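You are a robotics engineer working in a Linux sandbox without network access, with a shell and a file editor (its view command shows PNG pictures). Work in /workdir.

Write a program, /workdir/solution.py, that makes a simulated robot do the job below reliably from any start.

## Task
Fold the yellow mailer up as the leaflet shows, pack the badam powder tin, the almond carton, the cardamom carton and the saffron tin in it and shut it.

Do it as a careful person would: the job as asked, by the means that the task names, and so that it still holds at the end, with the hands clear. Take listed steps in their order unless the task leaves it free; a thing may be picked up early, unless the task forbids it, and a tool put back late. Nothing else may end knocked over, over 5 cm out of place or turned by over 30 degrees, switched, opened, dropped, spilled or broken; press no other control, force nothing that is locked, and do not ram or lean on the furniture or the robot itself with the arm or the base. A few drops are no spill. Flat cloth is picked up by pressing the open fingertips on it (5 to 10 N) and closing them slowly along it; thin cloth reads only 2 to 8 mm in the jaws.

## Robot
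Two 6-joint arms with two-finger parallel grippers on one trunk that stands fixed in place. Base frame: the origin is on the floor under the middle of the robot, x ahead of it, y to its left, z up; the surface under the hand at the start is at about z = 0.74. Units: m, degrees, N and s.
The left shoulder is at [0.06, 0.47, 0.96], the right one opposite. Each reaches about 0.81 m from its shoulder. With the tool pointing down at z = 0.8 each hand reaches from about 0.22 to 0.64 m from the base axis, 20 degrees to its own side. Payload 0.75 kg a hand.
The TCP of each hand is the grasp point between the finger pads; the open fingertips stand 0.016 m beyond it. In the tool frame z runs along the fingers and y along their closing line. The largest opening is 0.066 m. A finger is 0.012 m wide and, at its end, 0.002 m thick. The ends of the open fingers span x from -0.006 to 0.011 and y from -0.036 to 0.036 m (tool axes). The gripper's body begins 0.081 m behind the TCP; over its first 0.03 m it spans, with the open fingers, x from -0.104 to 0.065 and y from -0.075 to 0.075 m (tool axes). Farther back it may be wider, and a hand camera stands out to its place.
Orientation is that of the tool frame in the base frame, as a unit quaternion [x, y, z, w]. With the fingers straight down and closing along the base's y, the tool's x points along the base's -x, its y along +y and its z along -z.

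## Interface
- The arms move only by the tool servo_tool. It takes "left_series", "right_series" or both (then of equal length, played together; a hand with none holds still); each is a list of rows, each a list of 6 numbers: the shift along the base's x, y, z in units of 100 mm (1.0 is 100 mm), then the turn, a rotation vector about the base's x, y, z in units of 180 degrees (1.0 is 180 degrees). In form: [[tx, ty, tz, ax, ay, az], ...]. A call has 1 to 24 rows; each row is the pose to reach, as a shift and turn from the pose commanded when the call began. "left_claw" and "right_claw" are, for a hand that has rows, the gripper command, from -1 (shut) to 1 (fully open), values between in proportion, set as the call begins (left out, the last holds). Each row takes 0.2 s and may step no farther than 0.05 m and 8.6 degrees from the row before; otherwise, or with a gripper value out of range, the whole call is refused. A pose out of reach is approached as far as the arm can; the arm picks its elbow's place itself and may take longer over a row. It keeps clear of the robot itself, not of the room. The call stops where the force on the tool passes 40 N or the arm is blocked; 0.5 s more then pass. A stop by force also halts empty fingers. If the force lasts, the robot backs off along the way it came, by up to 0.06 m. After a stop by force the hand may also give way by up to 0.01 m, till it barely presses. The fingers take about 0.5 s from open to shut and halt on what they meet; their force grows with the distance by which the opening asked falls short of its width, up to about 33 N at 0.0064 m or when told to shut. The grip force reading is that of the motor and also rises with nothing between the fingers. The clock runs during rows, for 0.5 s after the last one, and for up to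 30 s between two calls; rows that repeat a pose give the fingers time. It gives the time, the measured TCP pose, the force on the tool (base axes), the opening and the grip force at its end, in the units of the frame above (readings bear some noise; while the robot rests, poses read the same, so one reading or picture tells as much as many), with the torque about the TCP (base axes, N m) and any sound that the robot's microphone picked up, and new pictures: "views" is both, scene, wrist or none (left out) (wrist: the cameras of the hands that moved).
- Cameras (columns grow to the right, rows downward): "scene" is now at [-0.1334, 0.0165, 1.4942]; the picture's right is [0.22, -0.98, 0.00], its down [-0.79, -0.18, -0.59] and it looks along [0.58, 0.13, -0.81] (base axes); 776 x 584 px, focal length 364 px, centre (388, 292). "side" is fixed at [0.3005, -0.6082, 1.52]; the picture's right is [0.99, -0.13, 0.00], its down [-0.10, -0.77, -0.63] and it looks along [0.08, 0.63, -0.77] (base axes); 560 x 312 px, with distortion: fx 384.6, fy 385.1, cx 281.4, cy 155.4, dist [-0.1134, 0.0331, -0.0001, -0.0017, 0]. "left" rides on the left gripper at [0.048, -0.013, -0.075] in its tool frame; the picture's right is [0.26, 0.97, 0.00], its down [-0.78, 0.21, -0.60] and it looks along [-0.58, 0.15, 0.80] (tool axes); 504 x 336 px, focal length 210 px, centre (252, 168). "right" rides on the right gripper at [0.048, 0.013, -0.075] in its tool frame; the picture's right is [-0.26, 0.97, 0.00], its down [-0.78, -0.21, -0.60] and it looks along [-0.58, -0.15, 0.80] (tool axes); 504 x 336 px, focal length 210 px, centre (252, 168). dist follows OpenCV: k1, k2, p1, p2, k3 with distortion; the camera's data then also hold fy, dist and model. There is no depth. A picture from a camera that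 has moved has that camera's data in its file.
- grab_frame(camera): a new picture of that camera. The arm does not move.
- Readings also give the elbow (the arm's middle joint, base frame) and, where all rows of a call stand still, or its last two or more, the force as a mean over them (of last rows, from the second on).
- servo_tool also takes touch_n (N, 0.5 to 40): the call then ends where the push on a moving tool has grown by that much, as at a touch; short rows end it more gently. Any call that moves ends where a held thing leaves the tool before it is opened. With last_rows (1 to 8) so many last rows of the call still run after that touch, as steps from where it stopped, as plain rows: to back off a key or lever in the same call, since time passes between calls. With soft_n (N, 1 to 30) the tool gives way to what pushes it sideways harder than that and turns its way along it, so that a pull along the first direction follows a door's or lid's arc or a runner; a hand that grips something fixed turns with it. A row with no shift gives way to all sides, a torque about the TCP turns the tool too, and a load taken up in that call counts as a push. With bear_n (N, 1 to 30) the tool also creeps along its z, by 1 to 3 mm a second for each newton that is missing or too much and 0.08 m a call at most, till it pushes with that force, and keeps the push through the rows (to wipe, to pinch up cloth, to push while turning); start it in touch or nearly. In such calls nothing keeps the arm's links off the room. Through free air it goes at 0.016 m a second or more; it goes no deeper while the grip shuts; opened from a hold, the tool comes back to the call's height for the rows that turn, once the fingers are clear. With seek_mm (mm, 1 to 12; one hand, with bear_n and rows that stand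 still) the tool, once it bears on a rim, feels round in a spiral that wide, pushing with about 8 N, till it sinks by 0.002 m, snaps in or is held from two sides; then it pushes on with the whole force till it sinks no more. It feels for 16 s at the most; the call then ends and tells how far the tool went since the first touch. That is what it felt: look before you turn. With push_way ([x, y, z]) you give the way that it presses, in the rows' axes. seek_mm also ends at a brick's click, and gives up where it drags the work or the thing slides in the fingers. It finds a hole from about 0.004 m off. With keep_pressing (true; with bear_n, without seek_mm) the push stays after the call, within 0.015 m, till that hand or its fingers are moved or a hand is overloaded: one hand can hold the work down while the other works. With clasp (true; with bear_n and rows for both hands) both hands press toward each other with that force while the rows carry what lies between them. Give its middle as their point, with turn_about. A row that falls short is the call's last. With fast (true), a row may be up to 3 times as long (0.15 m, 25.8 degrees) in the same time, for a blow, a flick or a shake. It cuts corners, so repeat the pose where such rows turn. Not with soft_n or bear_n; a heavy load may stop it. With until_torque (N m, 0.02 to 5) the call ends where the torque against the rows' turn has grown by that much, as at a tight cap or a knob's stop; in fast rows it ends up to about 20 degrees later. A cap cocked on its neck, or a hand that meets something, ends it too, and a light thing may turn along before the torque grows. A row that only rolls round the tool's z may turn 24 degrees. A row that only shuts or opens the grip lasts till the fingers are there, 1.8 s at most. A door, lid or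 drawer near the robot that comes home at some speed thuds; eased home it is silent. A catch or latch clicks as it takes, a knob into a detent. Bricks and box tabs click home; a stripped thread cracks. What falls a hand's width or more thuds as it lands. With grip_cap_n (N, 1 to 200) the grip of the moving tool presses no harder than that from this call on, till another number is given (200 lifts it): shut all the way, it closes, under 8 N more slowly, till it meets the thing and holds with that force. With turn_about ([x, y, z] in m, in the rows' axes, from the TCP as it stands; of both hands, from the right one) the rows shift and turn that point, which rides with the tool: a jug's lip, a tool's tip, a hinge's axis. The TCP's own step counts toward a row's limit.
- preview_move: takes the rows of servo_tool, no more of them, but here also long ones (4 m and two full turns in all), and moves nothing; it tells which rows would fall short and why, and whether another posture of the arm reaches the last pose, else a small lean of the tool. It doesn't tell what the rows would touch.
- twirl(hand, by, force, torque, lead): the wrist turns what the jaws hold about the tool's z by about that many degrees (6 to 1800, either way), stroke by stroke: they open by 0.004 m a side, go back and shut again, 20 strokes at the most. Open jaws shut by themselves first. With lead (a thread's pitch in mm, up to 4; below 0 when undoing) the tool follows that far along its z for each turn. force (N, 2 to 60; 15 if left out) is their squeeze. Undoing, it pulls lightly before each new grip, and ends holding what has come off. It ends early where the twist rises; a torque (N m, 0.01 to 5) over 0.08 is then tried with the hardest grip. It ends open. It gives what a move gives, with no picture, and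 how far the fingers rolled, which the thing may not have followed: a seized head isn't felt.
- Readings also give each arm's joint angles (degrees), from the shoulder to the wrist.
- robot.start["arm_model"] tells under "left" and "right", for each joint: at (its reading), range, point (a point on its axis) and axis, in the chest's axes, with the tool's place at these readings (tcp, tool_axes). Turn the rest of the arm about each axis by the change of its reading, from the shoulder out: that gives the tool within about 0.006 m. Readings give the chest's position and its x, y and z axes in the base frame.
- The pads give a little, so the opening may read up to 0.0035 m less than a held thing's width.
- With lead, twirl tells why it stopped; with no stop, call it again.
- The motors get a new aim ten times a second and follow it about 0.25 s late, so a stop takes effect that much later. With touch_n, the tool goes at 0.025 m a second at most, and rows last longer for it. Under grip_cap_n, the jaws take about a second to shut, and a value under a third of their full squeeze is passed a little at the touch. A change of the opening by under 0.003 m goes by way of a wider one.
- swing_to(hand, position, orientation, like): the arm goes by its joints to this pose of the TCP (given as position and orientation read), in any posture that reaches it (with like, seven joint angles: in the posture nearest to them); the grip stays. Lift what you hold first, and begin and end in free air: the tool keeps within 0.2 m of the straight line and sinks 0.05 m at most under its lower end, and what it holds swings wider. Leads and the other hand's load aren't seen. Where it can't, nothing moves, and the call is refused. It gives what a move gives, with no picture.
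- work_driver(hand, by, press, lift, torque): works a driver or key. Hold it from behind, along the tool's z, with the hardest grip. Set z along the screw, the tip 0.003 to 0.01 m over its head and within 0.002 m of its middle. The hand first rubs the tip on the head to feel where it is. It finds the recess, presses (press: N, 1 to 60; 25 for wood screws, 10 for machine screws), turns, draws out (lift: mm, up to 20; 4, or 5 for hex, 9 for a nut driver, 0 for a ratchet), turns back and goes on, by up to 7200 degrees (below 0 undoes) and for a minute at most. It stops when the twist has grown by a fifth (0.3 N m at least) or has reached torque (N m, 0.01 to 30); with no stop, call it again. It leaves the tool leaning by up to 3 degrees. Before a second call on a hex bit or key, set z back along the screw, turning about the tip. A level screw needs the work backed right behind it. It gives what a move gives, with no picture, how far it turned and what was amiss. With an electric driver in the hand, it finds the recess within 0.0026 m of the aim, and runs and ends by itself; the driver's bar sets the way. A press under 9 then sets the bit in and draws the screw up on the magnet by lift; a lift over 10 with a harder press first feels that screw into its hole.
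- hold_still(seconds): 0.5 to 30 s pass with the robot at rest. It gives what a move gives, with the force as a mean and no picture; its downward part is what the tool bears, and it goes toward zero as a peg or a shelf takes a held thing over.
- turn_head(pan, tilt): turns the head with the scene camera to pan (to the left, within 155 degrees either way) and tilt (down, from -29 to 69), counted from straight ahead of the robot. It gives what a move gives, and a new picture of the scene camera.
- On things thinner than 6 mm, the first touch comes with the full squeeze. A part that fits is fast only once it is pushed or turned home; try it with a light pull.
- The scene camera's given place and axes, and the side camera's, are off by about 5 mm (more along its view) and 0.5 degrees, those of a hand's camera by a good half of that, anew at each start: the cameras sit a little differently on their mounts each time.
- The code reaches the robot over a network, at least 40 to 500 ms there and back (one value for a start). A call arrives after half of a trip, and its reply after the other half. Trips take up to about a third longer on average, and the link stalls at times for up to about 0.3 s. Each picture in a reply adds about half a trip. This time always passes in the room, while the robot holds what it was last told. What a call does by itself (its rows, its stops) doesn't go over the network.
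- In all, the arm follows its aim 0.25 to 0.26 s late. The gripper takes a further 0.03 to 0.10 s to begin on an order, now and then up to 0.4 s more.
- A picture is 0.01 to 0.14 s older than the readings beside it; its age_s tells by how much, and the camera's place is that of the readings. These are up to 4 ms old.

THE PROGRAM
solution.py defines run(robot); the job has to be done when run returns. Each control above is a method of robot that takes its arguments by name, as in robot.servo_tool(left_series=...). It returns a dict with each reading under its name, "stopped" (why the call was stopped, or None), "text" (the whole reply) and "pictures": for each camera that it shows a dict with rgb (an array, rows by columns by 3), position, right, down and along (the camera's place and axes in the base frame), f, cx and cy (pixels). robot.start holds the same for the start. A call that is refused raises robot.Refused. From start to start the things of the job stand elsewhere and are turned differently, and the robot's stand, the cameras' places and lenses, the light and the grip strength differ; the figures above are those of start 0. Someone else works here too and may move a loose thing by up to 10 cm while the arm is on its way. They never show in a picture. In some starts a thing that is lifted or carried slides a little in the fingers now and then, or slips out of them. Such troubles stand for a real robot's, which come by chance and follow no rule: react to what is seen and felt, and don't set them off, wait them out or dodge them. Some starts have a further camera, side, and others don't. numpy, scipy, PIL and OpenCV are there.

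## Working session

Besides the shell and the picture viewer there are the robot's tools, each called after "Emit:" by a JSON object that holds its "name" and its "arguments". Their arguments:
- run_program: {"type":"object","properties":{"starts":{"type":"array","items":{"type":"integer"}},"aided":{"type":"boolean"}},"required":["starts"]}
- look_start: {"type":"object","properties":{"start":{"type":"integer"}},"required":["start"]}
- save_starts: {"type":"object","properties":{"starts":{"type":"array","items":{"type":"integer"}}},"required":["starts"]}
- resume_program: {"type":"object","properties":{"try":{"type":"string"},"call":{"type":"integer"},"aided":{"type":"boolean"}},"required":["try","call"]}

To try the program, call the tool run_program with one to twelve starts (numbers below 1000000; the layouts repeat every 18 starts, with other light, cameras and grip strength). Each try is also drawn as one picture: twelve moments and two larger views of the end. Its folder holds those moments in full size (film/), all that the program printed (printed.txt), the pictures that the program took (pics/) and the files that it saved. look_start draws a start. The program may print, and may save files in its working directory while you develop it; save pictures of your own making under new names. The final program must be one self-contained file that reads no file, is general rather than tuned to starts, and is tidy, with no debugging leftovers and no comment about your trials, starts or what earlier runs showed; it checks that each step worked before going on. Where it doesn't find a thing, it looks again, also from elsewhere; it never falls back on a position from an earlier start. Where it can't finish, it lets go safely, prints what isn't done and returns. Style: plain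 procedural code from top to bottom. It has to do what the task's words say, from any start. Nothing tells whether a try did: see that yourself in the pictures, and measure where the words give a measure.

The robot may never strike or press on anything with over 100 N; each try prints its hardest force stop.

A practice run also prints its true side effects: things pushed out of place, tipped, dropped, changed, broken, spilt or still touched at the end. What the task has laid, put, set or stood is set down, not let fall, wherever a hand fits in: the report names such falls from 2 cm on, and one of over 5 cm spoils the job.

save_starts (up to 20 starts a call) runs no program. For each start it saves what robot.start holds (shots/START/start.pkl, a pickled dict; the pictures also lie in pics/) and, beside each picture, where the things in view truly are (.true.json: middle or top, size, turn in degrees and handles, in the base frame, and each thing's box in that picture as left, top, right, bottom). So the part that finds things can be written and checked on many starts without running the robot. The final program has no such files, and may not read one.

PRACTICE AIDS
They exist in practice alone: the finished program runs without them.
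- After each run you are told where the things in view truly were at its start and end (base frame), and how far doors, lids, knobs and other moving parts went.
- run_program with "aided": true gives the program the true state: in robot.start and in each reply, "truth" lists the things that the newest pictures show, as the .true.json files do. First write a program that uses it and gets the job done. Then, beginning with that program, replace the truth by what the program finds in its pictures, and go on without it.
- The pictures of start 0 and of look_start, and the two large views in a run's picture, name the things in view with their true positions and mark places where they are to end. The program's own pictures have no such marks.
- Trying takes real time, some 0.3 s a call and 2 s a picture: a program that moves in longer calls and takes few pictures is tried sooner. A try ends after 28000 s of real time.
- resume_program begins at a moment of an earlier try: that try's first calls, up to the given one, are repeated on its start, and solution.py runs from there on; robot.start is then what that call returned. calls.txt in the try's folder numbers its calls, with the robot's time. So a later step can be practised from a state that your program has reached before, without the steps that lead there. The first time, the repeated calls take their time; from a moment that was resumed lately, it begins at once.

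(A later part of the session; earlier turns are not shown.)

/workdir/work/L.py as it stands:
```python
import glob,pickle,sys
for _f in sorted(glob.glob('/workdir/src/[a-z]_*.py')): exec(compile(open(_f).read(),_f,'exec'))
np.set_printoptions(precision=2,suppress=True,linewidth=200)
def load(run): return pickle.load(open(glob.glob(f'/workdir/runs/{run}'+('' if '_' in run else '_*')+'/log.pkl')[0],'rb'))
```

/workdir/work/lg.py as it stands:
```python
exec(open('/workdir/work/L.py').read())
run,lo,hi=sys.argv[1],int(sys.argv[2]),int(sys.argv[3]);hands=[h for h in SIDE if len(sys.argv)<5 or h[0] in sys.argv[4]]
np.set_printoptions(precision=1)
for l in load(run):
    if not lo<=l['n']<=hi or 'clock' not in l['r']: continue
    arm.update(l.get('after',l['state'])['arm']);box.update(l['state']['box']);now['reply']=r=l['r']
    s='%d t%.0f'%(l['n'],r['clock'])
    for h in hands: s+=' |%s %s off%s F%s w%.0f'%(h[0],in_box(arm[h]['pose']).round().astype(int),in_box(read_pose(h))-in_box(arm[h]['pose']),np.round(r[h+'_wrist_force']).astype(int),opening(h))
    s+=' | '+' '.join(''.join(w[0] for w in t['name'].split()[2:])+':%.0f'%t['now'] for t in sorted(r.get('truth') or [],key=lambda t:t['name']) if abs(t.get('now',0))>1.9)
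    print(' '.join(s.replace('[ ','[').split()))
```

Emit:
{"name": "run_program", "arguments": {"starts": [0,5,8,10,3,12], "aided": true}}

```text
start 0: the program ran to its end; ended at 1008 s after 359 calls; force stops 2, the hardest at 49 N; side effects: none; picture: runs/071_start0/film.png
truly, at the start (base frame, m): yellow mailer middle [0.304, -0.055, 0.741], turned -75.0 degrees; badam powder tin middle [0.492, 0.294, 0.753], turned -32.0 degrees; yellow mailer inside top [0.308, -0.054, 0.743], turned -75.0 degrees; almond carton middle [0.391, 0.218, 0.75], turned -17.0 degrees; cardamom carton middle [0.569, -0.259, 0.749], turned -138.0 degrees; saffron tin middle [0.49, -0.243, 0.748], turned 14.0 degrees; yellow mailer left back ear middle [0.364, 0.1, 0.741], turned to 0.0 degrees (shut 90.0, open 0.0); yellow mailer left lid wing middle [0.463, 0.111, 0.741], turned to 0.0 degrees (shut 90.0, open 0.0); yellow mailer left inner wall middle [0.251, 0.148, 0.741], turned to 0.0 degrees (shut 90.0, open 0.0); yellow mailer left wall top middle [0.26, 0.115, 0.741], turned to 0.0 degrees (shut 90.0, open 0.0); yellow mailer left outer wall middle [0.269, 0.081, 0.741], turned to 0.0 degrees (shut 90.0, open 0.0); yellow mailer back wall middle [0.399, -0.03, 0.741], turned to -0.0 degrees (shut 90.0, open 0.0); yellow mailer front wall middle [0.209, -0.079, 0.741], turned to 0.0 degrees (shut 90.0, open 0.0); yellow mailer lid middle [0.492, -0.006, 0.741], turned to -0.0 degrees (shut 90.0, open 0.0); yellow mailer right front ear middle [0.244, -0.209, 0.741], turned to -0.0 degrees (shut 90.0, open 0.0); yellow mailer right outer wall middle [0.339, -0.19, 0.741], turned to 0.0 degrees (shut 90.0, open 0.0)
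truly, at the end (base frame, m): yellow mailer middle [0.426, 0.009, 0.741], turned -93.0 degrees; badam powder tin middle [0.483, 0.296, 0.753], turned -30.0 degrees; yellow mailer inside top [0.43, 0.009, 0.743], turned -93.0 degrees; almond carton middle [0.339, 0.292, 0.75], turned 0.0 degrees; cardamom carton middle [0.572, -0.256, 0.749], turned -138.0 degrees; saffron tin middle [0.505, -0.301, 0.748], turned 14.0 degrees; yellow mailer left wall top middle [0.433, 0.158, 0.793], turned to 36.1 degrees (shut 90.0, open 0.0); yellow mailer left inner wall middle [0.432, 0.13, 0.809], turned to 70.1 degrees (shut 90.0, open 0.0); yellow mailer right lid wing middle [0.504, -0.115, 0.87], turned to -0.7 degrees (shut 90.0, open 0.0); yellow mailer left lid wing middle [0.513, 0.126, 0.87], turned to 1.3 degrees (shut 90.0, open 0.0); yellow mailer right inner wall middle [0.417, -0.2, 0.742], turned to 0.2 degrees (shut 90.0, open 0.0); yellow mailer right wall top middle [0.419, -0.166, 0.742], turned to 0.6 degrees (shut 90.0, open 0.0); yellow mailer left outer wall middle [0.432, 0.138, 0.766], turned to 49.3 degrees (shut 90.0, open 0.0); yellow mailer right front ear middle [0.381, -0.098, 0.775], turned to 81.8 degrees (shut 90.0, open 0.0); yellow mailer right back ear middle [0.462, -0.104, 0.775], turned to 78.4 degrees (shut 90.0, open 0.0); yellow mailer left front ear middle [0.391, 0.119, 0.775], turned to 83.4 degrees (shut 90.0, open 0.0)
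truly, parts that move: yellow mailer left back ear turns from 90 (shut) to 0 (open) degrees: 0 at the start, -17.6 to 131.5 on the way, 81.2 at the end; yellow mailer left lid wing turns from 90 (shut) to 0 (open) degrees: 0 at the start, 0 to 3.3 on the way, 1.3 at the end; yellow mailer left inner wall turns from 90 (shut) to 0 (open) degrees: 0 at the start, 0 to 121 on the way, 70.1 at the end; yellow mailer left wall top turns from 90 (shut) to 0 (open) degrees: 0 at the start, -0.8 to 69.6 on the way, 36.1 at the end; yellow mailer left outer wall turns from 90 (shut) to 0 (open) degrees: 0 at the start, -2.1 to 94.1 on the way, 49.3 at the end; yellow mailer back wall turns from 90 (shut) to 0 (open) degrees: -0 at the start, -0 to 101.1 on the way, 83 at the end; yellow mailer front wall turns from 90 (shut) to 0 (open) degrees: 0 at the start, 0 to 140.3 on the way, 83.4 at the end; yellow mailer lid turns from 90 (shut) to 0 (open) degrees: -0 at the start, -0.7 to 3.5 on the way, -0.1 at the end

start 5: the program ran to its end; ended at 679 s after 233 calls; force stops 1, the hardest at 40 N; side effects: none; picture: runs/071_start5/film.png
truly, at the start (base frame, m): yellow mailer middle [0.323, -0.087, 0.741], turned -120.0 degrees; badam powder tin middle [0.318, 0.184, 0.753], turned -34.0 degrees; yellow mailer inside top [0.326, -0.089, 0.743], turned -120.0 degrees; almond carton middle [0.527, 0.165, 0.75], turned 106.0 degrees; cardamom carton middle [0.382, -0.393, 0.749], turned 106.0 degrees; saffron tin middle [0.623, -0.295, 0.748], turned 113.0 degrees; yellow mailer right lid wing middle [0.433, -0.289, 0.741], turned to 0.0 degrees (shut 90.0, open 0.0); yellow mailer right back ear middle [0.34, -0.252, 0.741], turned to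 0.0 degrees (shut 90.0, open 0.0); yellow mailer left front ear middle [0.306, 0.078, 0.741], turned to -0.0 degrees (shut 90.0, open 0.0); yellow mailer left outer wall middle [0.392, 0.035, 0.741], turned to 0.0 degrees (shut 90.0, open 0.0); yellow mailer lid middle [0.491, -0.183, 0.741], turned to -0.0 degrees (shut 90.0, open 0.0); yellow mailer left wall top middle [0.409, 0.065, 0.741], turned to 0.0 degrees (shut 90.0, open 0.0); yellow mailer back wall middle [0.408, -0.136, 0.741], turned to -0.0 degrees (shut 90.0, open 0.0); yellow mailer left inner wall middle [0.426, 0.095, 0.741], turned to 0.0 degrees (shut 90.0, open 0.0); yellow mailer tuck flap middle [0.572, -0.229, 0.741], turned to -0.0 degrees (shut 90.0, open 0.0); yellow mailer right outer wall middle [0.253, -0.208, 0.741], turned to 0.0 degrees (shut 90.0, open 0.0)
truly, at the end (base frame, m): yellow mailer middle [0.445, 0.007, 0.741], turned -86.0 degrees; badam powder tin middle [0.317, 0.283, 0.753], turned -34.0 degrees; yellow mailer inside top [0.449, 0.007, 0.743], turned -86.0 degrees; almond carton middle [0.566, 0.257, 0.75], turned 99.0 degrees; cardamom carton middle [0.382, -0.393, 0.749], turned 106.0 degrees; saffron tin middle [0.623, -0.295, 0.748], turned 113.0 degrees; yellow mailer left lid wing middle [0.534, 0.135, 0.867], turned to 0.1 degrees (shut 90.0, open 0.0); yellow mailer right lid wing middle [0.552, -0.106, 0.867], turned to -0.5 degrees (shut 90.0, open 0.0); yellow mailer right inner wall middle [0.461, -0.202, 0.742], turned to -0.0 degrees (shut 90.0, open 0.0); yellow mailer left inner wall middle [0.429, 0.216, 0.741], turned to 0.6 degrees (shut 90.0, open 0.0); yellow mailer right wall top middle [0.459, -0.167, 0.742], turned to 0.6 degrees (shut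 90.0, open 0.0); yellow mailer left wall top middle [0.432, 0.181, 0.742], turned to -0.6 degrees (shut 90.0, open 0.0); yellow mailer left front ear middle [0.38, 0.114, 0.782], turned to 76.1 degrees (shut 90.0, open 0.0); yellow mailer right front ear middle [0.397, -0.107, 0.783], turned to 80.2 degrees (shut 90.0, open 0.0); yellow mailer left back ear middle [0.482, 0.122, 0.778], turned to 77.3 degrees (shut 90.0, open 0.0); yellow mailer right back ear middle [0.499, -0.1, 0.778], turned to 78.8 degrees (shut 90.0, open 0.0)
truly, parts that move: yellow mailer right lid wing turns from 90 (shut) to 0 (open) degrees: 0 at the start, -5.2 to 0.1 on the way, -0.5 at the end; yellow mailer right back ear turns from 90 (shut) to 0 (open) degrees: 0 at the start, -7 to 133.4 on the way, 78.8 at the end; yellow mailer left front ear turns from 90 (shut) to 0 (open) degrees: -0 at the start, -0 to 129 on the way, 76.1 at the end; yellow mailer left outer wall turns from 90 (shut) to 0 (open) degrees: 0 at the start, -0.8 to 0.2 on the way, 0.1 at the end; yellow mailer lid turns from 90 (shut) to 0 (open) degrees: -0 at the start, -0.6 to 3 on the way, -0.1 at the end; yellow mailer left wall top turns from 90 (shut) to 0 (open) degrees: 0 at the start, -0.8 to 0.6 on the way, -0.6 at the end; yellow mailer back wall turns from 90 (shut) to 0 (open) degrees: -0 at the start, -0 to 100.6 on the way, 76.1 at the end; yellow mailer left inner wall turns from 90 (shut) to 0 (open) degrees: 0 at the start, 0 to 0.9 on the way, 0.6 at the end

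start 8: the program ran to its end; ended at 199 s after 81 calls; force stops 0; side effects: none; picture: runs/071_start8/film.png
truly, at the start (base frame, m): yellow mailer middle [0.35, 0.03, 0.741], turned -64.0 degrees; badam powder tin middle [0.306, 0.319, 0.753], turned -25.0 degrees; yellow mailer inside top [0.353, 0.032, 0.743], turned -64.0 degrees; almond carton middle [0.435, 0.316, 0.75], turned -34.0 degrees; cardamom carton middle [0.294, -0.233, 0.749], turned 90.0 degrees; saffron tin middle [0.635, -0.344, 0.748], turned -105.0 degrees; yellow mailer left back ear middle [0.378, 0.193, 0.741], turned to 0.0 degrees (shut 90.0, open 0.0); yellow mailer left outer wall middle [0.289, 0.156, 0.741], turned to 0.0 degrees (shut 90.0, open 0.0); yellow mailer left wall top middle [0.274, 0.187, 0.741], turned to 0.0 degrees (shut 90.0, open 0.0); yellow mailer left inner wall middle [0.259, 0.218, 0.741], turned to 0.0 degrees (shut 90.0, open 0.0); yellow mailer left lid wing middle [0.474, 0.224, 0.741], turned to 0.0 degrees (shut 90.0, open 0.0); yellow mailer back wall middle [0.438, 0.073, 0.741], turned to -0.0 degrees (shut 90.0, open 0.0); yellow mailer right front ear middle [0.321, -0.134, 0.741], turned to -0.0 degrees (shut 90.0, open 0.0); yellow mailer left front ear middle [0.204, 0.109, 0.741], turned to -0.0 degrees (shut 90.0, open 0.0); yellow mailer lid middle [0.525, 0.115, 0.741], turned to -0.0 degrees (shut 90.0, open 0.0); yellow mailer right outer wall middle [0.411, -0.096, 0.741], turned to 0.0 degrees (shut 90.0, open 0.0)
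truly, at the end (base frame, m): yellow mailer middle [0.333, 0.006, 0.742], turned -86.0 degrees; badam powder tin middle [0.306, 0.319, 0.753], turned -25.0 degrees; yellow mailer inside top [0.337, 0.006, 0.743], turned -86.0 degrees; almond carton middle [0.432, 0.34, 0.75], turned 1.0 degrees; cardamom carton middle [0.289, -0.275, 0.749], turned -180.0 degrees; saffron tin middle [0.561, -0.363, 0.748], turned -106.0 degrees; yellow mailer left inner wall middle [0.318, 0.214, 0.742], turned to -0.0 degrees (shut 90.0, open 0.0); yellow mailer right inner wall middle [0.348, -0.203, 0.742], turned to -0.0 degrees (shut 90.0, open 0.0); yellow mailer left wall top middle [0.321, 0.18, 0.742], turned to 0.4 degrees (shut 90.0, open 0.0); yellow mailer right wall top middle [0.345, -0.169, 0.742], turned to 0.3 degrees (shut 90.0, open 0.0); yellow mailer left outer wall middle [0.323, 0.145, 0.741], turned to -0.0 degrees (shut 90.0, open 0.0); yellow mailer right outer wall middle [0.343, -0.134, 0.741], turned to -0.0 degrees (shut 90.0, open 0.0); yellow mailer right front ear middle [0.246, -0.136, 0.742], turned to 0.0 degrees (shut 90.0, open 0.0); yellow mailer left front ear middle [0.227, 0.133, 0.742], turned to 0.0 degrees (shut 90.0, open 0.0); yellow mailer left back ear middle [0.42, 0.147, 0.742], turned to 0.0 degrees (shut 90.0, open 0.0); yellow mailer right back ear middle [0.439, -0.122, 0.742], turned to 0.0 degrees (shut 90.0, open 0.0)
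truly, parts that move: yellow mailer left back ear turns from 90 (shut) to 0 (open) degrees: 0 at the start, 0 to 0 on the way, 0 at the end; yellow mailer left outer wall turns from 90 (shut) to 0 (open) degrees: 0 at the start, 0 to 0 on the way, -0 at the end; yellow mailer left wall top turns from 90 (shut) to 0 (open) degrees: 0 at the start, 0 to 0.4 on the way, 0.4 at the end; yellow mailer left inner wall turns from 90 (shut) to 0 (open) degrees: 0 at the start, 0 to 0 on the way, -0 at the end; yellow mailer left lid wing turns from 90 (shut) to 0 (open) degrees: 0 at the start, 0 to 0 on the way, 0 at the end; yellow mailer back wall turns from 90 (shut) to 0 (open) degrees: -0 at the start, -0 to -0 on the way, -0 at the end; yellow mailer right front ear turns from 90 (shut) to 0 (open) degrees: -0 at the start, -0 to -0 on the way, 0 at the end; yellow mailer left front ear turns from 90 (shut) to 0 (open) degrees: -0 at the start, -0 to -0 on the way, 0 at the end

start 10: the program ran to its end; ended at 1459 s after 517 calls; force stops 0; side effects: none; picture: runs/071_start10/film.png
truly, at the start (base frame, m): yellow mailer middle [0.301, -0.082, 0.741], turned -97.0 degrees; badam powder tin middle [0.623, 0.135, 0.753], turned 163.0 degrees; yellow mailer inside top [0.305, -0.082, 0.743], turned -97.0 degrees; almond carton middle [0.458, 0.22, 0.75], turned -21.0 degrees; cardamom carton middle [0.579, -0.295, 0.749], turned 50.0 degrees; saffron tin middle [0.421, -0.409, 0.748], turned 83.0 degrees; yellow mailer right inner wall middle [0.277, -0.289, 0.741], turned to 0.0 degrees (shut 90.0, open 0.0); yellow mailer right back ear middle [0.382, -0.227, 0.741], turned to 0.0 degrees (shut 90.0, open 0.0); yellow mailer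 right wall top middle [0.281, -0.255, 0.741], turned to 0.0 degrees (shut 90.0, open 0.0); yellow mailer right outer wall middle [0.285, -0.221, 0.741], turned to 0.0 degrees (shut 90.0, open 0.0); yellow mailer right lid wing middle [0.482, -0.224, 0.741], turned to 0.0 degrees (shut 90.0, open 0.0); yellow mailer left outer wall middle [0.317, 0.057, 0.741], turned to 0.0 degrees (shut 90.0, open 0.0); yellow mailer left wall top middle [0.321, 0.092, 0.741], turned to 0.0 degrees (shut 90.0, open 0.0); yellow mailer left front ear middle [0.22, 0.063, 0.741], turned to -0.0 degrees (shut 90.0, open 0.0); yellow mailer right front ear middle [0.189, -0.205, 0.741], turned to -0.0 degrees (shut 90.0, open 0.0); yellow mailer left inner wall middle [0.325, 0.126, 0.741], turned to 0.0 degrees (shut 90.0, open 0.0)
truly, at the end (base frame, m): yellow mailer middle [0.435, -0.011, 0.741], turned -91.0 degrees; yellow mailer inside top [0.439, -0.011, 0.743], turned -91.0 degrees; almond carton middle [0.438, 0.053, 0.753], turned -6.0 degrees; cardamom carton middle [0.436, -0.079, 0.752], turned 3.0 degrees; saffron tin middle [0.406, -0.015, 0.751], turned 143.0 degrees; yellow mailer left wall top middle [0.436, 0.094, 0.805], turned to 74.7 degrees (shut 90.0, open 0.0); yellow mailer right wall top middle [0.434, -0.116, 0.804], turned to 93.7 degrees (shut 90.0, open 0.0); yellow mailer left outer wall middle [0.436, 0.097, 0.773], turned to 89.8 degrees (shut 90.0, open 0.0); yellow mailer right outer wall middle [0.434, -0.12, 0.773], turned to 89.6 degrees (shut 90.0, open 0.0); yellow mailer left inner wall middle [0.436, 0.091, 0.775], turned to 105.5 degrees (shut 90.0, open 0.0); yellow mailer left lid wing middle [0.435, 0.087, 0.779], turned to 87.9 degrees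 (shut 90.0, open 0.0); yellow mailer left front ear middle [0.397, 0.094, 0.774], turned to 89.6 degrees (shut 90.0, open 0.0); yellow mailer right front ear middle [0.394, -0.116, 0.774], turned to 89.6 degrees (shut 90.0, open 0.0); yellow mailer right lid wing middle [0.433, -0.109, 0.779], turned to 88.2 degrees (shut 90.0, open 0.0); yellow mailer right inner wall middle [0.434, -0.113, 0.773], turned to 86.4 degrees (shut 90.0, open 0.0); yellow mailer left back ear middle [0.472, 0.093, 0.771], turned to 89.6 degrees (shut 90.0, open 0.0)
truly, parts that move: yellow mailer right inner wall turns from 90 (shut) to 0 (open) degrees: 0 at the start, -0.4 to 110.3 on the way, 86.4 at the end; yellow mailer right back ear turns from 90 (shut) to 0 (open) degrees: 0 at the start, -7.7 to 131.9 on the way, 89.6 at the end; yellow mailer right wall top turns from 90 (shut) to 0 (open) degrees: 0 at the start, -0.9 to 98.4 on the way, 93.7 at the end; yellow mailer right outer wall turns from 90 (shut) to 0 (open) degrees: 0 at the start, -3.7 to 90.5 on the way, 89.6 at the end; yellow mailer right lid wing turns from 90 (shut) to 0 (open) degrees: 0 at the start, -6.6 to 91.6 on the way, 88.2 at the end; yellow mailer left outer wall turns from 90 (shut) to 0 (open) degrees: 0 at the start, -3.3 to 93.7 on the way, 89.8 at the end; yellow mailer left wall top turns from 90 (shut) to 0 (open) degrees: 0 at the start, -0.9 to 83 on the way, 74.7 at the end; yellow mailer left front ear turns from 90 (shut) to 0 (open) degrees: -0 at the start, -25.1 to 138.9 on the way, 89.6 at the end

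start 3: the program ran to its end; ended at 963 s after 340 calls; force stops 1, the hardest at 40 N; side effects: almond carton was dropped, not set down; almond carton was let fall 6 cm into its place; picture: runs/071_start3/film.png
truly, at the start (base frame, m): yellow mailer middle [0.315, 0.049, 0.741], turned -108.0 degrees; badam powder tin middle [0.235, 0.298, 0.753], turned 162.0 degrees; yellow mailer inside top [0.319, 0.048, 0.743], turned -108.0 degrees; almond carton middle [0.549, 0.252, 0.75], turned 108.0 degrees; cardamom carton middle [0.603, -0.176, 0.749], turned -177.0 degrees; saffron tin middle [0.359, -0.282, 0.748], turned 137.0 degrees; yellow mailer left wall top middle [0.368, 0.216, 0.741], turned to 0.0 degrees (shut 90.0, open 0.0); yellow mailer left outer wall middle [0.358, 0.183, 0.741], turned to 0.0 degrees (shut 90.0, open 0.0); yellow mailer left inner wall middle [0.378, 0.249, 0.741], turned to 0.0 degrees (shut 90.0, open 0.0); yellow mailer right wall top middle [0.263, -0.117, 0.741], turned to 0.0 degrees (shut 90.0, open 0.0); yellow mailer left front ear middle [0.264, 0.207, 0.741], turned to -0.0 degrees (shut 90.0, open 0.0); yellow mailer right outer wall middle [0.273, -0.084, 0.741], turned to 0.0 degrees (shut 90.0, open 0.0); yellow mailer right inner wall middle [0.252, -0.15, 0.741], turned to 0.0 degrees (shut 90.0, open 0.0); yellow mailer left back ear middle [0.448, 0.149, 0.741], turned to 0.0 degrees (shut 90.0, open 0.0); yellow mailer right back ear middle [0.367, -0.108, 0.741], turned to 0.0 degrees (shut 90.0, open 0.0); yellow mailer right front ear middle [0.183, -0.05, 0.741], turned to -0.0 degrees (shut 90.0, open 0.0)
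truly, at the end (base frame, m): yellow mailer middle [0.338, -0.092, 0.741], turned -67.0 degrees; badam powder tin middle [0.235, 0.298, 0.753], turned 162.0 degrees; yellow mailer inside top [0.341, -0.091, 0.743], turned -67.0 degrees; almond carton middle [0.454, 0.032, 0.75], turned 3.0 degrees; cardamom carton middle [0.553, -0.267, 0.749], turned 92.0 degrees; saffron tin middle [0.359, -0.282, 0.748], turned 137.0 degrees; yellow mailer right lid wing middle [0.434, -0.182, 0.869], turned to -0.8 degrees (shut 90.0, open 0.0); yellow mailer right wall top middle [0.379, -0.189, 0.804], turned to 93.7 degrees (shut 90.0, open 0.0); yellow mailer right front ear middle [0.344, -0.204, 0.774], turned to 89.5 degrees (shut 90.0, open 0.0); yellow mailer right outer wall middle [0.381, -0.192, 0.773], turned to 89.6 degrees (shut 90.0, open 0.0); yellow mailer right inner wall middle [0.378, -0.185, 0.773], turned to 85.6 degrees (shut 90.0, open 0.0); yellow mailer tuck flap middle [0.364, -0.081, 0.956], turned to -0.0 degrees (shut 90.0, open 0.0); yellow mailer right back ear middle [0.415, -0.174, 0.774], turned to 89.5 degrees (shut 90.0, open 0.0); yellow mailer lid middle [0.387, -0.071, 0.867], turned to 19.4 degrees (shut 90.0, open 0.0); yellow mailer front wall middle [0.275, -0.12, 0.773], turned to 86.1 degrees (shut 90.0, open 0.0); yellow mailer left lid wing middle [0.338, 0.039, 0.868], turned to 0.4 degrees (shut 90.0, open 0.0)
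truly, parts that move: yellow mailer left wall top turns from 90 (shut) to 0 (open) degrees: 0 at the start, -0.7 to 93.2 on the way, 91.4 at the end; yellow mailer left outer wall turns from 90 (shut) to 0 (open) degrees: 0 at the start, -3.2 to 93.3 on the way, 89.5 at the end; yellow mailer left inner wall turns from 90 (shut) to 0 (open) degrees: 0 at the start, -0.1 to 109.9 on the way, 88 at the end; yellow mailer right wall top turns from 90 (shut) to 0 (open) degrees: 0 at the start, -0.4 to 98.5 on the way, 93.7 at the end; yellow mailer left front ear turns from 90 (shut) to 0 (open) degrees: -0 at the start, -25.5 to 138.3 on the way, 89.5 at the end; yellow mailer right outer wall turns from 90 (shut) to 0 (open) degrees: 0 at the start, -2.2 to 90.4 on the way, 89.6 at the end; yellow mailer right inner wall turns from 90 (shut) to 0 (open) degrees: 0 at the start, -0.1 to 109.9 on the way, 85.6 at the end; yellow mailer left back ear turns from 90 (shut) to 0 (open) degrees: 0 at the start, -19.3 to 133.7 on the way, 89.5 at the end

start 12: the program ran to its end; ended at 885 s after 308 calls; force stops 2, the hardest at 48 N; side effects: none; picture: runs/071_start12/film.png
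truly, at the start (base frame, m): yellow mailer middle [0.319, 0.048, 0.741], turned -99.0 degrees; badam powder tin middle [0.33, 0.346, 0.753], turned -143.0 degrees; yellow mailer inside top [0.323, 0.047, 0.743], turned -99.0 degrees; almond carton middle [0.553, 0.246, 0.75], turned 149.0 degrees; cardamom carton middle [0.538, -0.277, 0.749], turned 51.0 degrees; saffron tin middle [0.346, -0.323, 0.748], turned -17.0 degrees; yellow mailer right wall top middle [0.291, -0.125, 0.741], turned to 0.0 degrees (shut 90.0, open 0.0); yellow mailer right inner wall middle [0.285, -0.159, 0.741], turned to 0.0 degrees (shut 90.0, open 0.0); yellow mailer right outer wall middle [0.297, -0.09, 0.741], turned to 0.0 degrees (shut 90.0, open 0.0); yellow mailer right back ear middle [0.393, -0.101, 0.741], turned to 0.0 degrees (shut 90.0, open 0.0); yellow mailer right front ear middle [0.202, -0.069, 0.741], turned to -0.0 degrees (shut 90.0, open 0.0); yellow mailer left outer wall middle [0.342, 0.186, 0.741], turned to 0.0 degrees (shut 90.0, open 0.0); yellow mailer left wall top middle [0.348, 0.22, 0.741], turned to 0.0 degrees (shut 90.0, open 0.0); yellow mailer left inner wall middle [0.354, 0.254, 0.741], turned to 0.0 degrees (shut 90.0, open 0.0); yellow mailer right lid wing middle [0.493, -0.103, 0.741], turned to 0.0 degrees (shut 90.0, open 0.0); yellow mailer left back ear middle [0.437, 0.165, 0.741], turned to 0.0 degrees (shut 90.0, open 0.0)
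truly, at the end (base frame, m): yellow mailer middle [0.433, -0.006, 0.741], turned -92.0 degrees; badam powder tin middle [0.33, 0.346, 0.753], turned -143.0 degrees; yellow mailer inside top [0.437, -0.006, 0.743], turned -92.0 degrees; almond carton middle [0.553, 0.246, 0.75], turned 150.0 degrees; cardamom carton middle [0.524, -0.284, 0.749], turned 51.0 degrees; saffron tin middle [0.346, -0.323, 0.748], turned -17.0 degrees; yellow mailer left wall top middle [0.438, 0.144, 0.793], turned to 33.2 degrees (shut 90.0, open 0.0); yellow mailer left inner wall middle [0.437, 0.116, 0.809], turned to 72.2 degrees (shut 90.0, open 0.0); yellow mailer right lid wing middle [0.514, -0.129, 0.87], turned to -0.6 degrees (shut 90.0, open 0.0); yellow mailer left lid wing middle [0.521, 0.112, 0.87], turned to 1.3 degrees (shut 90.0, open 0.0); yellow mailer right inner wall middle [0.427, -0.215, 0.742], turned to 0.2 degrees (shut 90.0, open 0.0); yellow mailer left outer wall middle [0.437, 0.123, 0.766], turned to 49.4 degrees (shut 90.0, open 0.0); yellow mailer right wall top middle [0.428, -0.181, 0.742], turned to 0.6 degrees (shut 90.0, open 0.0); yellow mailer right front ear middle [0.391, -0.114, 0.774], turned to 82.0 degrees (shut 90.0, open 0.0); yellow mailer right back ear middle [0.472, -0.119, 0.775], turned to 76.9 degrees (shut 90.0, open 0.0); yellow mailer left front ear middle [0.397, 0.104, 0.774], turned to 83.0 degrees (shut 90.0, open 0.0)
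truly, parts that move: yellow mailer right wall top turns from 90 (shut) to 0 (open) degrees: 0 at the start, 0 to 1.2 on the way, 0.6 at the end; yellow mailer right inner wall turns from 90 (shut) to 0 (open) degrees: 0 at the start, 0 to 0.3 on the way, 0.2 at the end; yellow mailer right outer wall turns from 90 (shut) to 0 (open) degrees: 0 at the start, -0.7 to 2.9 on the way, 0.1 at the end; yellow mailer right back ear turns from 90 (shut) to 0 (open) degrees: 0 at the start, -7.5 to 130.8 on the way, 76.9 at the end; yellow mailer right front ear turns from 90 (shut) to 0 (open) degrees: -0 at the start, -18.8 to 138.9 on the way, 82 at the end; yellow mailer left outer wall turns from 90 (shut) to 0 (open) degrees: 0 at the start, -1.8 to 94.2 on the way, 49.4 at the end; yellow mailer left wall top turns from 90 (shut) to 0 (open) degrees: 0 at the start, -0.8 to 67.6 on the way, 33.2 at the end; yellow mailer left inner wall turns from 90 (shut) to 0 (open) degrees: 0 at the start, 0 to 121.3 on the way, 72.2 at the end
```

```bash
cd /workdir
grep -v '^MARK.*aside\|c[01]\.' runs/071_start8/out.txt | tail -8; echo; tail -n 32 runs/071_start5/out.txt | cut -c1-150 | grep -v held
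```

```text
53 set  | r off 0 -1 2 F16 w36.4 
MARK 58 slide 338
67 LOOK q0.95 e[-0.1 -0.3 -0.2] ; x:335 y:7 yaw:5 
MARK 67 slide 338
74 LOOK q0.96 e[-0.1  0.2 -0.1] ;  
MARK 74 slide 338
81 LOOK q0.95 e[-0.2 -0.2 -0. ] ; x:333 
ERR slide 338

MARK 154 slide 435
161 LOOK q0.78 e[ 1.1 -0.3 -0. ] ; x:436 
MARK 161 right front ear
167 front fw:82 rfe:24 x:445 y:8 yaw:4 | r off -1 -1 0 F13 w0.0 
168 front fw:56 rfe:135 | r off 1 0 1 F13 w0.0 
173 LOOK q0.91 e[ 1.1 -0.2  0.3] rfe 75/80; rfe:80 
MARK 173 right back ear
179 back bw:80 rbe:41 | r off 2 -2 0 F17 w0.0 
180 back bw:78 rbe:132 | r off 0 -1 0 F12 w0.0 
185 LOOK q0.90 e[ 0.7 -0.7  0. ] rfe 74/80; bw:76 rbe:79 
MARK 185 left front ear
191 front fw:75 lfe:48 | l off -3 1 0 F15 w0.0 
192 front fw:59 lfe:128 | l off 1 1 0 F16 w0.0 
197 LOOK q0.77 e[ 0.2 -0.2  0.3] rfe 74/80; lfe:76 
MARK 197 left back ear
203 back bw:79 lbe:42 | l off 1 2 0 F18 w0.1 
204 back lbe:128 | l off -1 2 -1 F15 w0.1 
209 LOOK q0.73 e[ 0.4 -0.5  0.4] lfe 70/76,rfe 74/80; bw:76 lbe:77 
MARK 209 left outer wall
209 the right hand cannot reach [324. -84. 838.  28.  18. -81.   0.]  
217 LOOK q0.75 e[ 0.6 -0.4  0.4] lfe 70/76,rfe 73/80;  
MARK 217 left outer wall
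217 the right hand cannot reach [325. -84. 838.  28.  18. -81.   0.]  
225 LOOK q0.77 e[ 0.5 -0.5  0.4] ;  
MARK 225 left outer wall
225 the right hand cannot reach [325. -84. 838.  28.  18. -81.   0.]  
233 LOOK q0.74 e[ 0.5 -0.6  0.4] ;  
ERR left outer wall
```

```bash
cd /workdir; for s in 0 12; do awk '/MARK.*outer wall/{c++} c>=1&&c<3' runs/071_start$s/out.txt | cut -c1-130 | head -42; echo; done
```

```text
MARK 222 left outer wall
226 wall  | r off 0 0 1 F10 w2.0 
227 tilted fw:74 row:3 z:15 tilt:6 | r off -1 -1 0 F15 w2.0 
229 under fw:77 liw:2 low:5 lwt:2 row:1 z:1 tilt:0 | l off 1 0 0 F10 w47.9 | r off -1 0 1 F19 w2.0 
232 lifted lbe:107 lfe:107 liw:13 low:94 lwt:24 | l off 3 5 1 F16 w48.3 | r off -1 1 1 F16 w2.0 
239 LOOK q0.93 e[-0.9 -0.6  0.1] liw 8/1; lbe:78 lfe:83 liw:1 low:45 lwt:8 
MARK 239 front wall
245 front fw:92 lfe:88 x:437 | l off -5 0 -1 F19 w0.1 
249 LOOK q0.92 e[-0.6 -0.7  0.3] ; fw:84 lfe:83 
MARK 249 back wall
256 back bw:92 lbe:88 llw:3 | l off 0 0 1 F19 w0.0 
260 LOOK q0.82 e[ 0.  -0.2  0.3] lfe 73/83,liw 13/1; bw:84 llw:2 low:41 
MARK 260 left outer wall
265 level bw:80 lbe:102 lfe:105 liw:10 low:92 lwt:70 y:9 | l off 2 3 2 F15 w54.0 
267 41 lbe:95 lfe:94 liw:56 lwt:66 | l off 3 -2 5 F15 w40.8 
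268 37 lbe:90 lfe:90 liw:78 low:89 | l off 2 0 2 F7 w37.1 
269 STOP stopped in row 2 (left hand): the held thing left the tool; the commanded pose is now the 
270 28 bw:82 liw:90 | l off 2 0 2 F7 w27.5 
271 20 liw:100 | l off 2 0 -1 F14 w20.5 
275 tab v101.8 z3.2 g4 liw:115 | l off 0 0 -2 F9 w9.0 
276 tab v101.8 z3.2 g3 low:90 | l off 0 0 1 F9 w9.1 
277 tab v101.8 z3.2 g3  | l off -1 0 1 F11 w9.3 
278 tab v101.8 z3.2 g3  | l off 0 0 2 F7 w9.5 
279 tab v101.9 z3.3 g3  | l off -1 0 1 F9 w9.3 
280 tab v101.8 z3.3 g3  | l off 0 0 1 F8 w9.3 
281 tab v101.8 z3.3 g3  | l off 0 0 1 F8 w9.4 
284 tab v101.8 z3.7 g4 liw:119 lwt:60 | l off -2 0 -2 F8 w8.9 
285 tab v101.9 z3.6 g3  | l off -1 0 -1 F11 w8.9 
286 tab v101.8 z3.6 g3  | l off 0 0 0 F8 w9.0 
287 tab v101.8 z3.6 g3  | l off 0 0 1 F8 w9.0 
288 tab v101.8 z3.6 g3  | l off 1 0 1 F8 w9.0 
289 tab v101.8 z3.6 g3  | l off 1 0 1 F8 w9.1 
290 tab v101.9 z3.6 g4  | l off 0 0 2 F9 w9.1 
293 tab v101.4 z3.8 g5  | l off -2 0 -2 F2 w8.8 
294 tab v101.8 z3.7 g3  | l off 0 0 0 F9 w8.9 
295 tab v101.8 z3.7 g3  | l off 1 0 1 F8 w8.9 
296 tab v101.8 z3.7 g3  | l off 1 0 1 F9 w8.9 
297 tab v101.8 z3.6 g3  | l off 1 0 0 F8 w8.9 
298 tab v101.8 z3.6 g3  | l off 0 0 1 F10 w9.2 
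299 tab v101.8 z3.6 g4  | l off 0 0 2 F8 w9.2 
302 tab v101.5 z3.8 g5  | l off -2 0 -2 F4 w9.4 
303 tab v101.8 z3.7 g3  | l off 0 0 1 F8 w9.4 

MARK 174 left outer wall
178 wall y:-7 | r off -1 1 1 F12 w2.4 
179 tilted fw:75 row:3 y:-10 z:14 tilt:5 | r off -1 -1 -2 F16 w2.4 
181 under fw:78 liw:2 low:4 lwt:2 row:1 z:1 tilt:0 | l off 0 -1 -1 F11 w48.2 | r off 0 0 1 F19 w2.4 
184 lifted lbe:107 lfe:110 liw:13 low:94 lwt:24 | l off 3 3 1 F19 w48.5 | r off 0 0 1 F19 w2.4 
191 LOOK q0.90 e[-0.1  0.1  0.6] ; lbe:79 lfe:83 liw:1 low:44 lwt:8 y:-7 
MARK 191 front wall
197 front fw:92 lfe:88 x:441 | l off -4 -1 -1 F24 w0.0 
201 LOOK q0.93 e[-1.   0.1 -0.2] ; fw:85 lfe:83 
MARK 201 back wall
208 back bw:92 lbe:88 llw:3 | l off 0 -1 0 F22 w0.0 
212 LOOK q0.86 e[-0.1 -0.   0.3] liw 11/1; bw:84 lbe:80 low:42 
MARK 212 left outer wall
217 level bw:80 fw:83 lbe:100 lfe:105 liw:13 low:92 lwt:68 x:443 | l off 3 1 3 F17 w53.2 
219 41 lbe:95 lfe:94 liw:57 lwt:63 | l off 4 -1 6 F17 w41.6 
220 37 bw:82 lbe:91 lfe:90 liw:85 low:90 lwt:61 | l off 3 1 1 F8 w35.5 
221 28 liw:98 | l off 3 1 1 F2 w26.1 
222 20 lbe:90 liw:106 | l off 2 0 -1 F16 w18.9 
226 tab v101.7 z3.7 g3 bw:83 liw:119 | l off 0 1 -1 F16 w9.1 
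227 tab v101.1 z3.7 g3  | l off 1 0 3 F8 w9.7 
228 tab v101.4 z3.7 g3  | l off 2 1 2 F8 w9.7 
229 tab v101.5 z3.7 g3  | l off 2 1 3 F8 w9.7 
230 tab v101.6 z3.7 g3  | l off 2 1 2 F8 w9.6 
231 tab v101.8 z3.7 g3  | l off 2 1 2 F9 w9.6 
232 tab v101.8 z3.7 g2  | l off 1 1 3 F9 w9.6 
235 tab v101.0 z3.8 g4  | l off -2 1 -4 F10 w9.4 
236 tab v101.2 z3.8 g2  | l off 0 1 0 F14 w9.5 
237 tab v101.1 z3.8 g3  | l off 1 1 1 F8 w9.8 
238 tab v101.5 z3.7 g2  | l off 1 1 2 F8 w9.5 
239 tab v101.6 z3.7 g2  | l off 2 1 2 F8 w9.5 
240 tab v101.6 z3.7 g2  | l off 2 1 3 F7 w9.5 
241 tab v101.7 z3.7 g2  | l off 1 1 2 F11 w8.9 
244 tab v101.0 z3.9 g4 lwt:59 y:-5 | l off -2 1 -3 F4 w9.3 
245 tab v101.1 z3.8 g3  | l off 0 1 1 F13 w9.5 
246 tab v101.0 z3.8 g3  | l off 1 1 2 F9 w9.5 
247 tab v101.1 z3.8 g3  | l off 2 1 3 F8 w9.5 
248 tab v101.6 z3.7 g3  | l off 2 1 2 F8 w9.3 
249 tab v101.8 z3.7 g2  | l off 2 1 2 F8 w9.3 
250 tab v101.7 z3.7 g3  | l off 2 1 2 F8 w9.3 
253 tab v100.8 z3.9 g3  | l off -2 1 -4 F10 w9.5 
254 tab v100.5 z3.8 g2  | l off 0 1 1 F9 w9.9 
255 tab v100.7 z3.8 g3  | l off 1 1 2 F9 w10.0 
```

```bash
cd /workdir; for s in 10 3; do awk '/ level /{c=1} /LOOK/{if(c)print;c=0} c' runs/071_start$s/out.txt | grep -v STOP| cut -c1-110 ; echo; done
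```

```text
243 level bw:81 fw:84 lbe:99 lfe:103 liw:13 low:92 lwt:71 | l off 2 2 2 F17 w53.7 
245 41 lbe:94 lfe:90 liw:52 | l off 2 -1 4 F13 w40.5 
246 37 bw:83 lbe:90 liw:67 low:89 lwt:78 | l off 1 0 2 F8 w37.1 
248 28 liw:74 lwt:83 | l off 1 0 1 F9 w27.6 
250 20 liw:92 lwt:74 | l off 1 0 -1 F19 w20.0 
254 tab v101.9 z2.7 g4 liw:110 lwt:71 | l off -1 1 -3 F10 w9.2 
255 tab v101.8 z2.4 g2 liw:107 lwt:73 | l off 0 1 0 F9 w9.3 
256 tab v101.9 z2.2 g3 liw:105 lwt:75 | l off 0 1 0 F9 w9.4 
257 tab v101.8 z2.1 g4  | l off 0 1 0 F11 w9.4 
258 tab v101.8 z2.1 g4  | l off 0 1 0 F8 w9.4 
259 tab v101.8 z2.0 g2  | l off 0 1 -1 F11 w9.4 
260 tab v101.8 z2.0 g3  | l off 0 1 0 F9 w9.4 
263 tab v101.9 z2.3 g4  | l off -3 2 -4 F9 w9.1 
264 tab v101.9 z2.2 g3  | l off -1 2 -1 F9 w9.5 
265 tab v101.8 z2.1 g3  | l off 1 2 -1 F8 w9.6 
266 tab v101.8 z2.1 g4  | l off 1 2 0 F8 w9.6 
267 tab v101.8 z2.0 g3  | l off 1 2 0 F9 w9.6 
268 tab v101.8 z2.0 g3 liw:104 lwt:76 | l off 2 2 0 F8 w9.6 
269 tab v101.8 z2.0 g3  | l off 1 2 1 F10 w9.2 
272 tab v101.9 z2.4 g4 liw:107 lwt:73 y:-6 | l off -3 3 -5 F6 w8.9 
273 tab v101.8 z2.3 g3  | l off 0 3 -1 F9 w9.3 
274 tab v101.9 z2.2 g4  | l off 0 3 0 F10 w9.4 
275 tab v101.9 z2.2 g4 liw:105 lwt:75 | l off 0 3 0 F10 w9.4 
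276 tab v101.8 z2.1 g4  | l off 1 3 0 F9 w9.4 
277 tab v101.9 z2.1 g4  | l off 1 3 0 F9 w9.3 
278 tab v101.8 z2.1 g4  | l off 1 3 0 F10 w9.4 
281 tab v101.9 z2.3 g4  | l off -2 3 -4 F9 w9.0 
282 tab v101.9 z2.2 g3  | l off -1 3 -2 F12 w9.3 
283 tab v101.8 z2.1 g3  | l off 0 3 -1 F9 w9.4 
284 tab v101.9 z2.0 g4  | l off 1 3 -1 F9 w9.4 
285 tab v101.8 z2.0 g3  | l off 2 4 0 F7 w9.4 
286 tab v101.8 z2.0 g3 liw:104 lwt:77 | l off 2 3 0 F9 w9.3 
287 tab v101.9 z2.0 g3  | l off 2 3 0 F9 w9.4 
289 the left tabs did not click  
300 LOOK q0.90 e[-0.2 -0.2  0.4] lwt 70/76,liw 70/103; x:426 y:-8 
322 level rfe:90 riw:10 row:90 rwt:73 | r off 3 -1 3 F14 w53.9 
324 41 rbe:93 rfe:93 riw:24 rwt:94 | r off 3 2 5 F14 w40.7 
325 37 rbe:92 rfe:91 riw:42 rwt:98 | r off 2 2 5 F7 w37.1 
327 28 rbe:90 riw:55 | r off 1 1 3 F8 w28.6 
328 20 rfe:90 riw:64 | r off 1 2 0 F19 w22.0 
332 tab v101.8 z2.8 g4 riw:110 rwt:70 | r off -1 -1 -2 F9 w9.0 
333 heard click, click
333 tab v101.9 z1.5 g4 riw:100 rwt:81 | r off -1 -1 0 F12 w9.5 
337 tab v101.9 z-0.1 g24 fw:86 riw:86 rwt:95 y:-10 | r off 1 -1 -1 F29 w0.0 
342 LOOK q0.89 e[-0.3  0.2  0.4] lfe 82/90,lwt 70/75,liw 68/104,rfe 82/90,rwt 70/94,riw 68/86;  

229 level bw:81 fw:84 lbe:96 lfe:100 liw:13 low:91 lwt:68 | l off 4 2 3 F17 w53.8 
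231 41 lbe:95 lfe:92 liw:40 lwt:76 | l off 4 -1 7 F17 w41.3 
232 37 bw:84 lbe:89 lfe:89 liw:57 low:88 lwt:85 | l off 2 0 2 F8 w37.0 
234 28 liw:63 lwt:92 | l off 2 0 3 F3 w27.5 
235 20 liw:69 | l off 2 -1 1 F16 w21.2 
239 tab v101.9 z2.7 g4 liw:110 lwt:70 | l off 0 2 -2 F13 w8.9 
240 tab v101.9 z1.6 g4 liw:101 low:90 lwt:79 | l off 1 1 2 F10 w9.4 
241 heard click, click
241 tab v101.8 z1.5 g3  | l off 1 2 1 F9 w9.3 
245 tab v102.0 z0.1 g24 liw:88 lwt:92 y:-6 | l off 1 1 -1 F25 w0.0 
250 LOOK q0.89 e[-1.2 -0.9 -0.2] lfe 82/90,lwt 70/92,liw 69/88;  
272 level rfe:90 riw:10 row:90 rwt:73 | r off 3 -2 2 F14 w54.0 
274 41 riw:23 rwt:96 | r off 2 1 5 F14 w40.8 
275 37 riw:43 rwt:98 | r off 1 2 4 F8 w36.9 
276 28 riw:53 | r off 2 3 5 F7 w28.3 
277 20 riw:64 | r off 3 2 3 F21 w21.0 
281 tab v101.9 z2.7 g4 riw:110 rwt:70 x:437 y:-6 | r off -1 0 1 F17 w9.3 
282 heard click, click
282 tab v101.8 z1.5 g3 riw:100 rwt:81 | r off 0 0 2 F9 w9.9 
286 tab v101.9 z-0.1 g26 riw:85 rwt:95 | r off 0 -2 -1 F27 w0.0 
289 LOOK q0.84 e[-0.7 -0.7 -0.1] lwt 70/91,liw 67/88,rfe 96/90,rwt 90/95,riw 95/86;  
```

```bash
cd /workdir
python3 work/lg.py 071_start8 68 73; grep -A9 'MARK.*pack' runs/071_start3/out.txt | cut -c1-200|head -24; for s in 0 5 10 3 12; do grep -A5 ' under.*| l off [-0-9 ]* F[0-9]* w2' runs/071_start$s/out.txt | grep -v 'under\|MARK\|LOOK\|STOP'| cut -c1-120; done
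```

```text
68 t175 |l [23 130 14] off[-2.2 3.3 -0.6] F[-7 8 4] w0 |r [ 7 -130 14] off[-2.2 -3. -0.9] F[-5 -7 4] w0 |
69 t177 |l [23 130 4] off[-0.6 1.1 0.9] F[-4 7 21] w0 |r [ 7 -130 4] off[-1.9 -2.6 -0.4] F[-5 -7 18] w0 |
70 t179 |l [23 130 4] off[-1.6 1.1 0.7] F[-11 10 19] w0 |r [ 7 -130 4] off[5. -3.7 -0.1] F[13 8 2] w0 |
71 t181 |l [24 129 4] off[-3.1 2.2 0.7] F[-14 13 21] w0 |r [ 2 -126 4] off[5.5 -4.9 -0.4] F[13 5 4] w0 |
72 t182 |l [21 131 4] off[-0.2 0. 0.8] F[5 -6 -6] w0 |r [ 8 -131 4] off[-0.1 0.2 -0.1] F[5 7 -6] w0 |
73 t184 |l [21 131 90] off[-0.8 -0. -1. ] F[-1 1 -7] w0 |r [ 8 -131 90] off[0.6 -0.1 -3. ] F[-1 1 -9] w0 |
MARK 291 pack almond carton
292 almo [ 0.7 -1.7 -1.6] c0.88 t0.27
293 almo [ 0.7 -1.7 -1.6] c0.78 t0.24
295 picked bw:86 | l off -1 1 -3 F6 w44.9 
301 STOP stopped in row 4 (left hand): the force on the tool passed its limit at 40 N (the readings
301 stopped in row 4 (left hand): the force on the tool passed its limit a llw:1 l:41 x:341 y:-94 z:33 yaw:27 tilt:29 
MARK 313 pack almond carton
313 there is no way to put the almond carton aside l:19 x:338 y:-92 z:0 yaw:23 tilt:0 
MARK 322 pack almond carton
322 there is no way to put the almond carton aside  
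MARK 331 pack almond carton
331 there is no way to put the almond carton aside  
ERR pack almond carton
125 90 fw:78 | l off -8 -1 -4 F14 w24.1 
126 over fw:137 lfe:-3 rfe:-4 x:441 yaw:-3 | l off -9 -8 6 F24 w25.1 
129 front fw:83 rfe:-1 
112 90 fw:78 | l off -9 -2 -6 F9 w25.8 
113 stopped in row 15 (left hand): the force on the tool passed its limit  fw:104 lfe:6 x:455 y:-1 yaw:-4 
111 90 fw:81 | l off -7 -2 -4 F14 w25.0 
112 over fw:140 lfe:-9 rfe:-9 x:433 yaw:-2 | l off -10 -8 7 F28 w25.1 
115 front fw:86 lfe:-4 
--
310 lifted rbe:90 rfe:90 riw:13 row:90 rwt:33 x:428 | r off 4 -4 1 F16 w48.3 | l off 1 1 -1 F17 w2.0 
322 level rfe:90 riw:10 row:90 rwt:73 | r off 3 -1 3 F14 w53.9 
324 41 rbe:93 rfe:93 riw:24 rwt:94 | r off 3 2 5 F14 w40.7 
97 90 fw:80 x:438 y:-8 | l off -8 -1 -5 F17 w24.9 
98 over fw:141 lfe:-12 rfe:-11 x:443 y:-10 | l off -8 -8 8 F29 w25.3 
101 front fw:86 lfe:-4 
--
260 lifted rbe:90 rfe:90 riw:13 row:90 rwt:32 | r off 2 -3 2 F15 w48.2 | l off 1 0 1 F16 w2.5 
272 level rfe:90 riw:10 row:90 rwt:73 | r off 3 -2 2 F14 w54.0 
274 41 riw:23 rwt:96 | r off 2 1 5 F14 w40.8 
83 90 fw:80 | l off -7 -3 -5 F12 w25.2 
84 over fw:139 lfe:-6 rfe:-6 x:449 yaw:-3 | l off -10 -9 7 F25 w25.2 
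87 front fw:85 lfe:-2 
```

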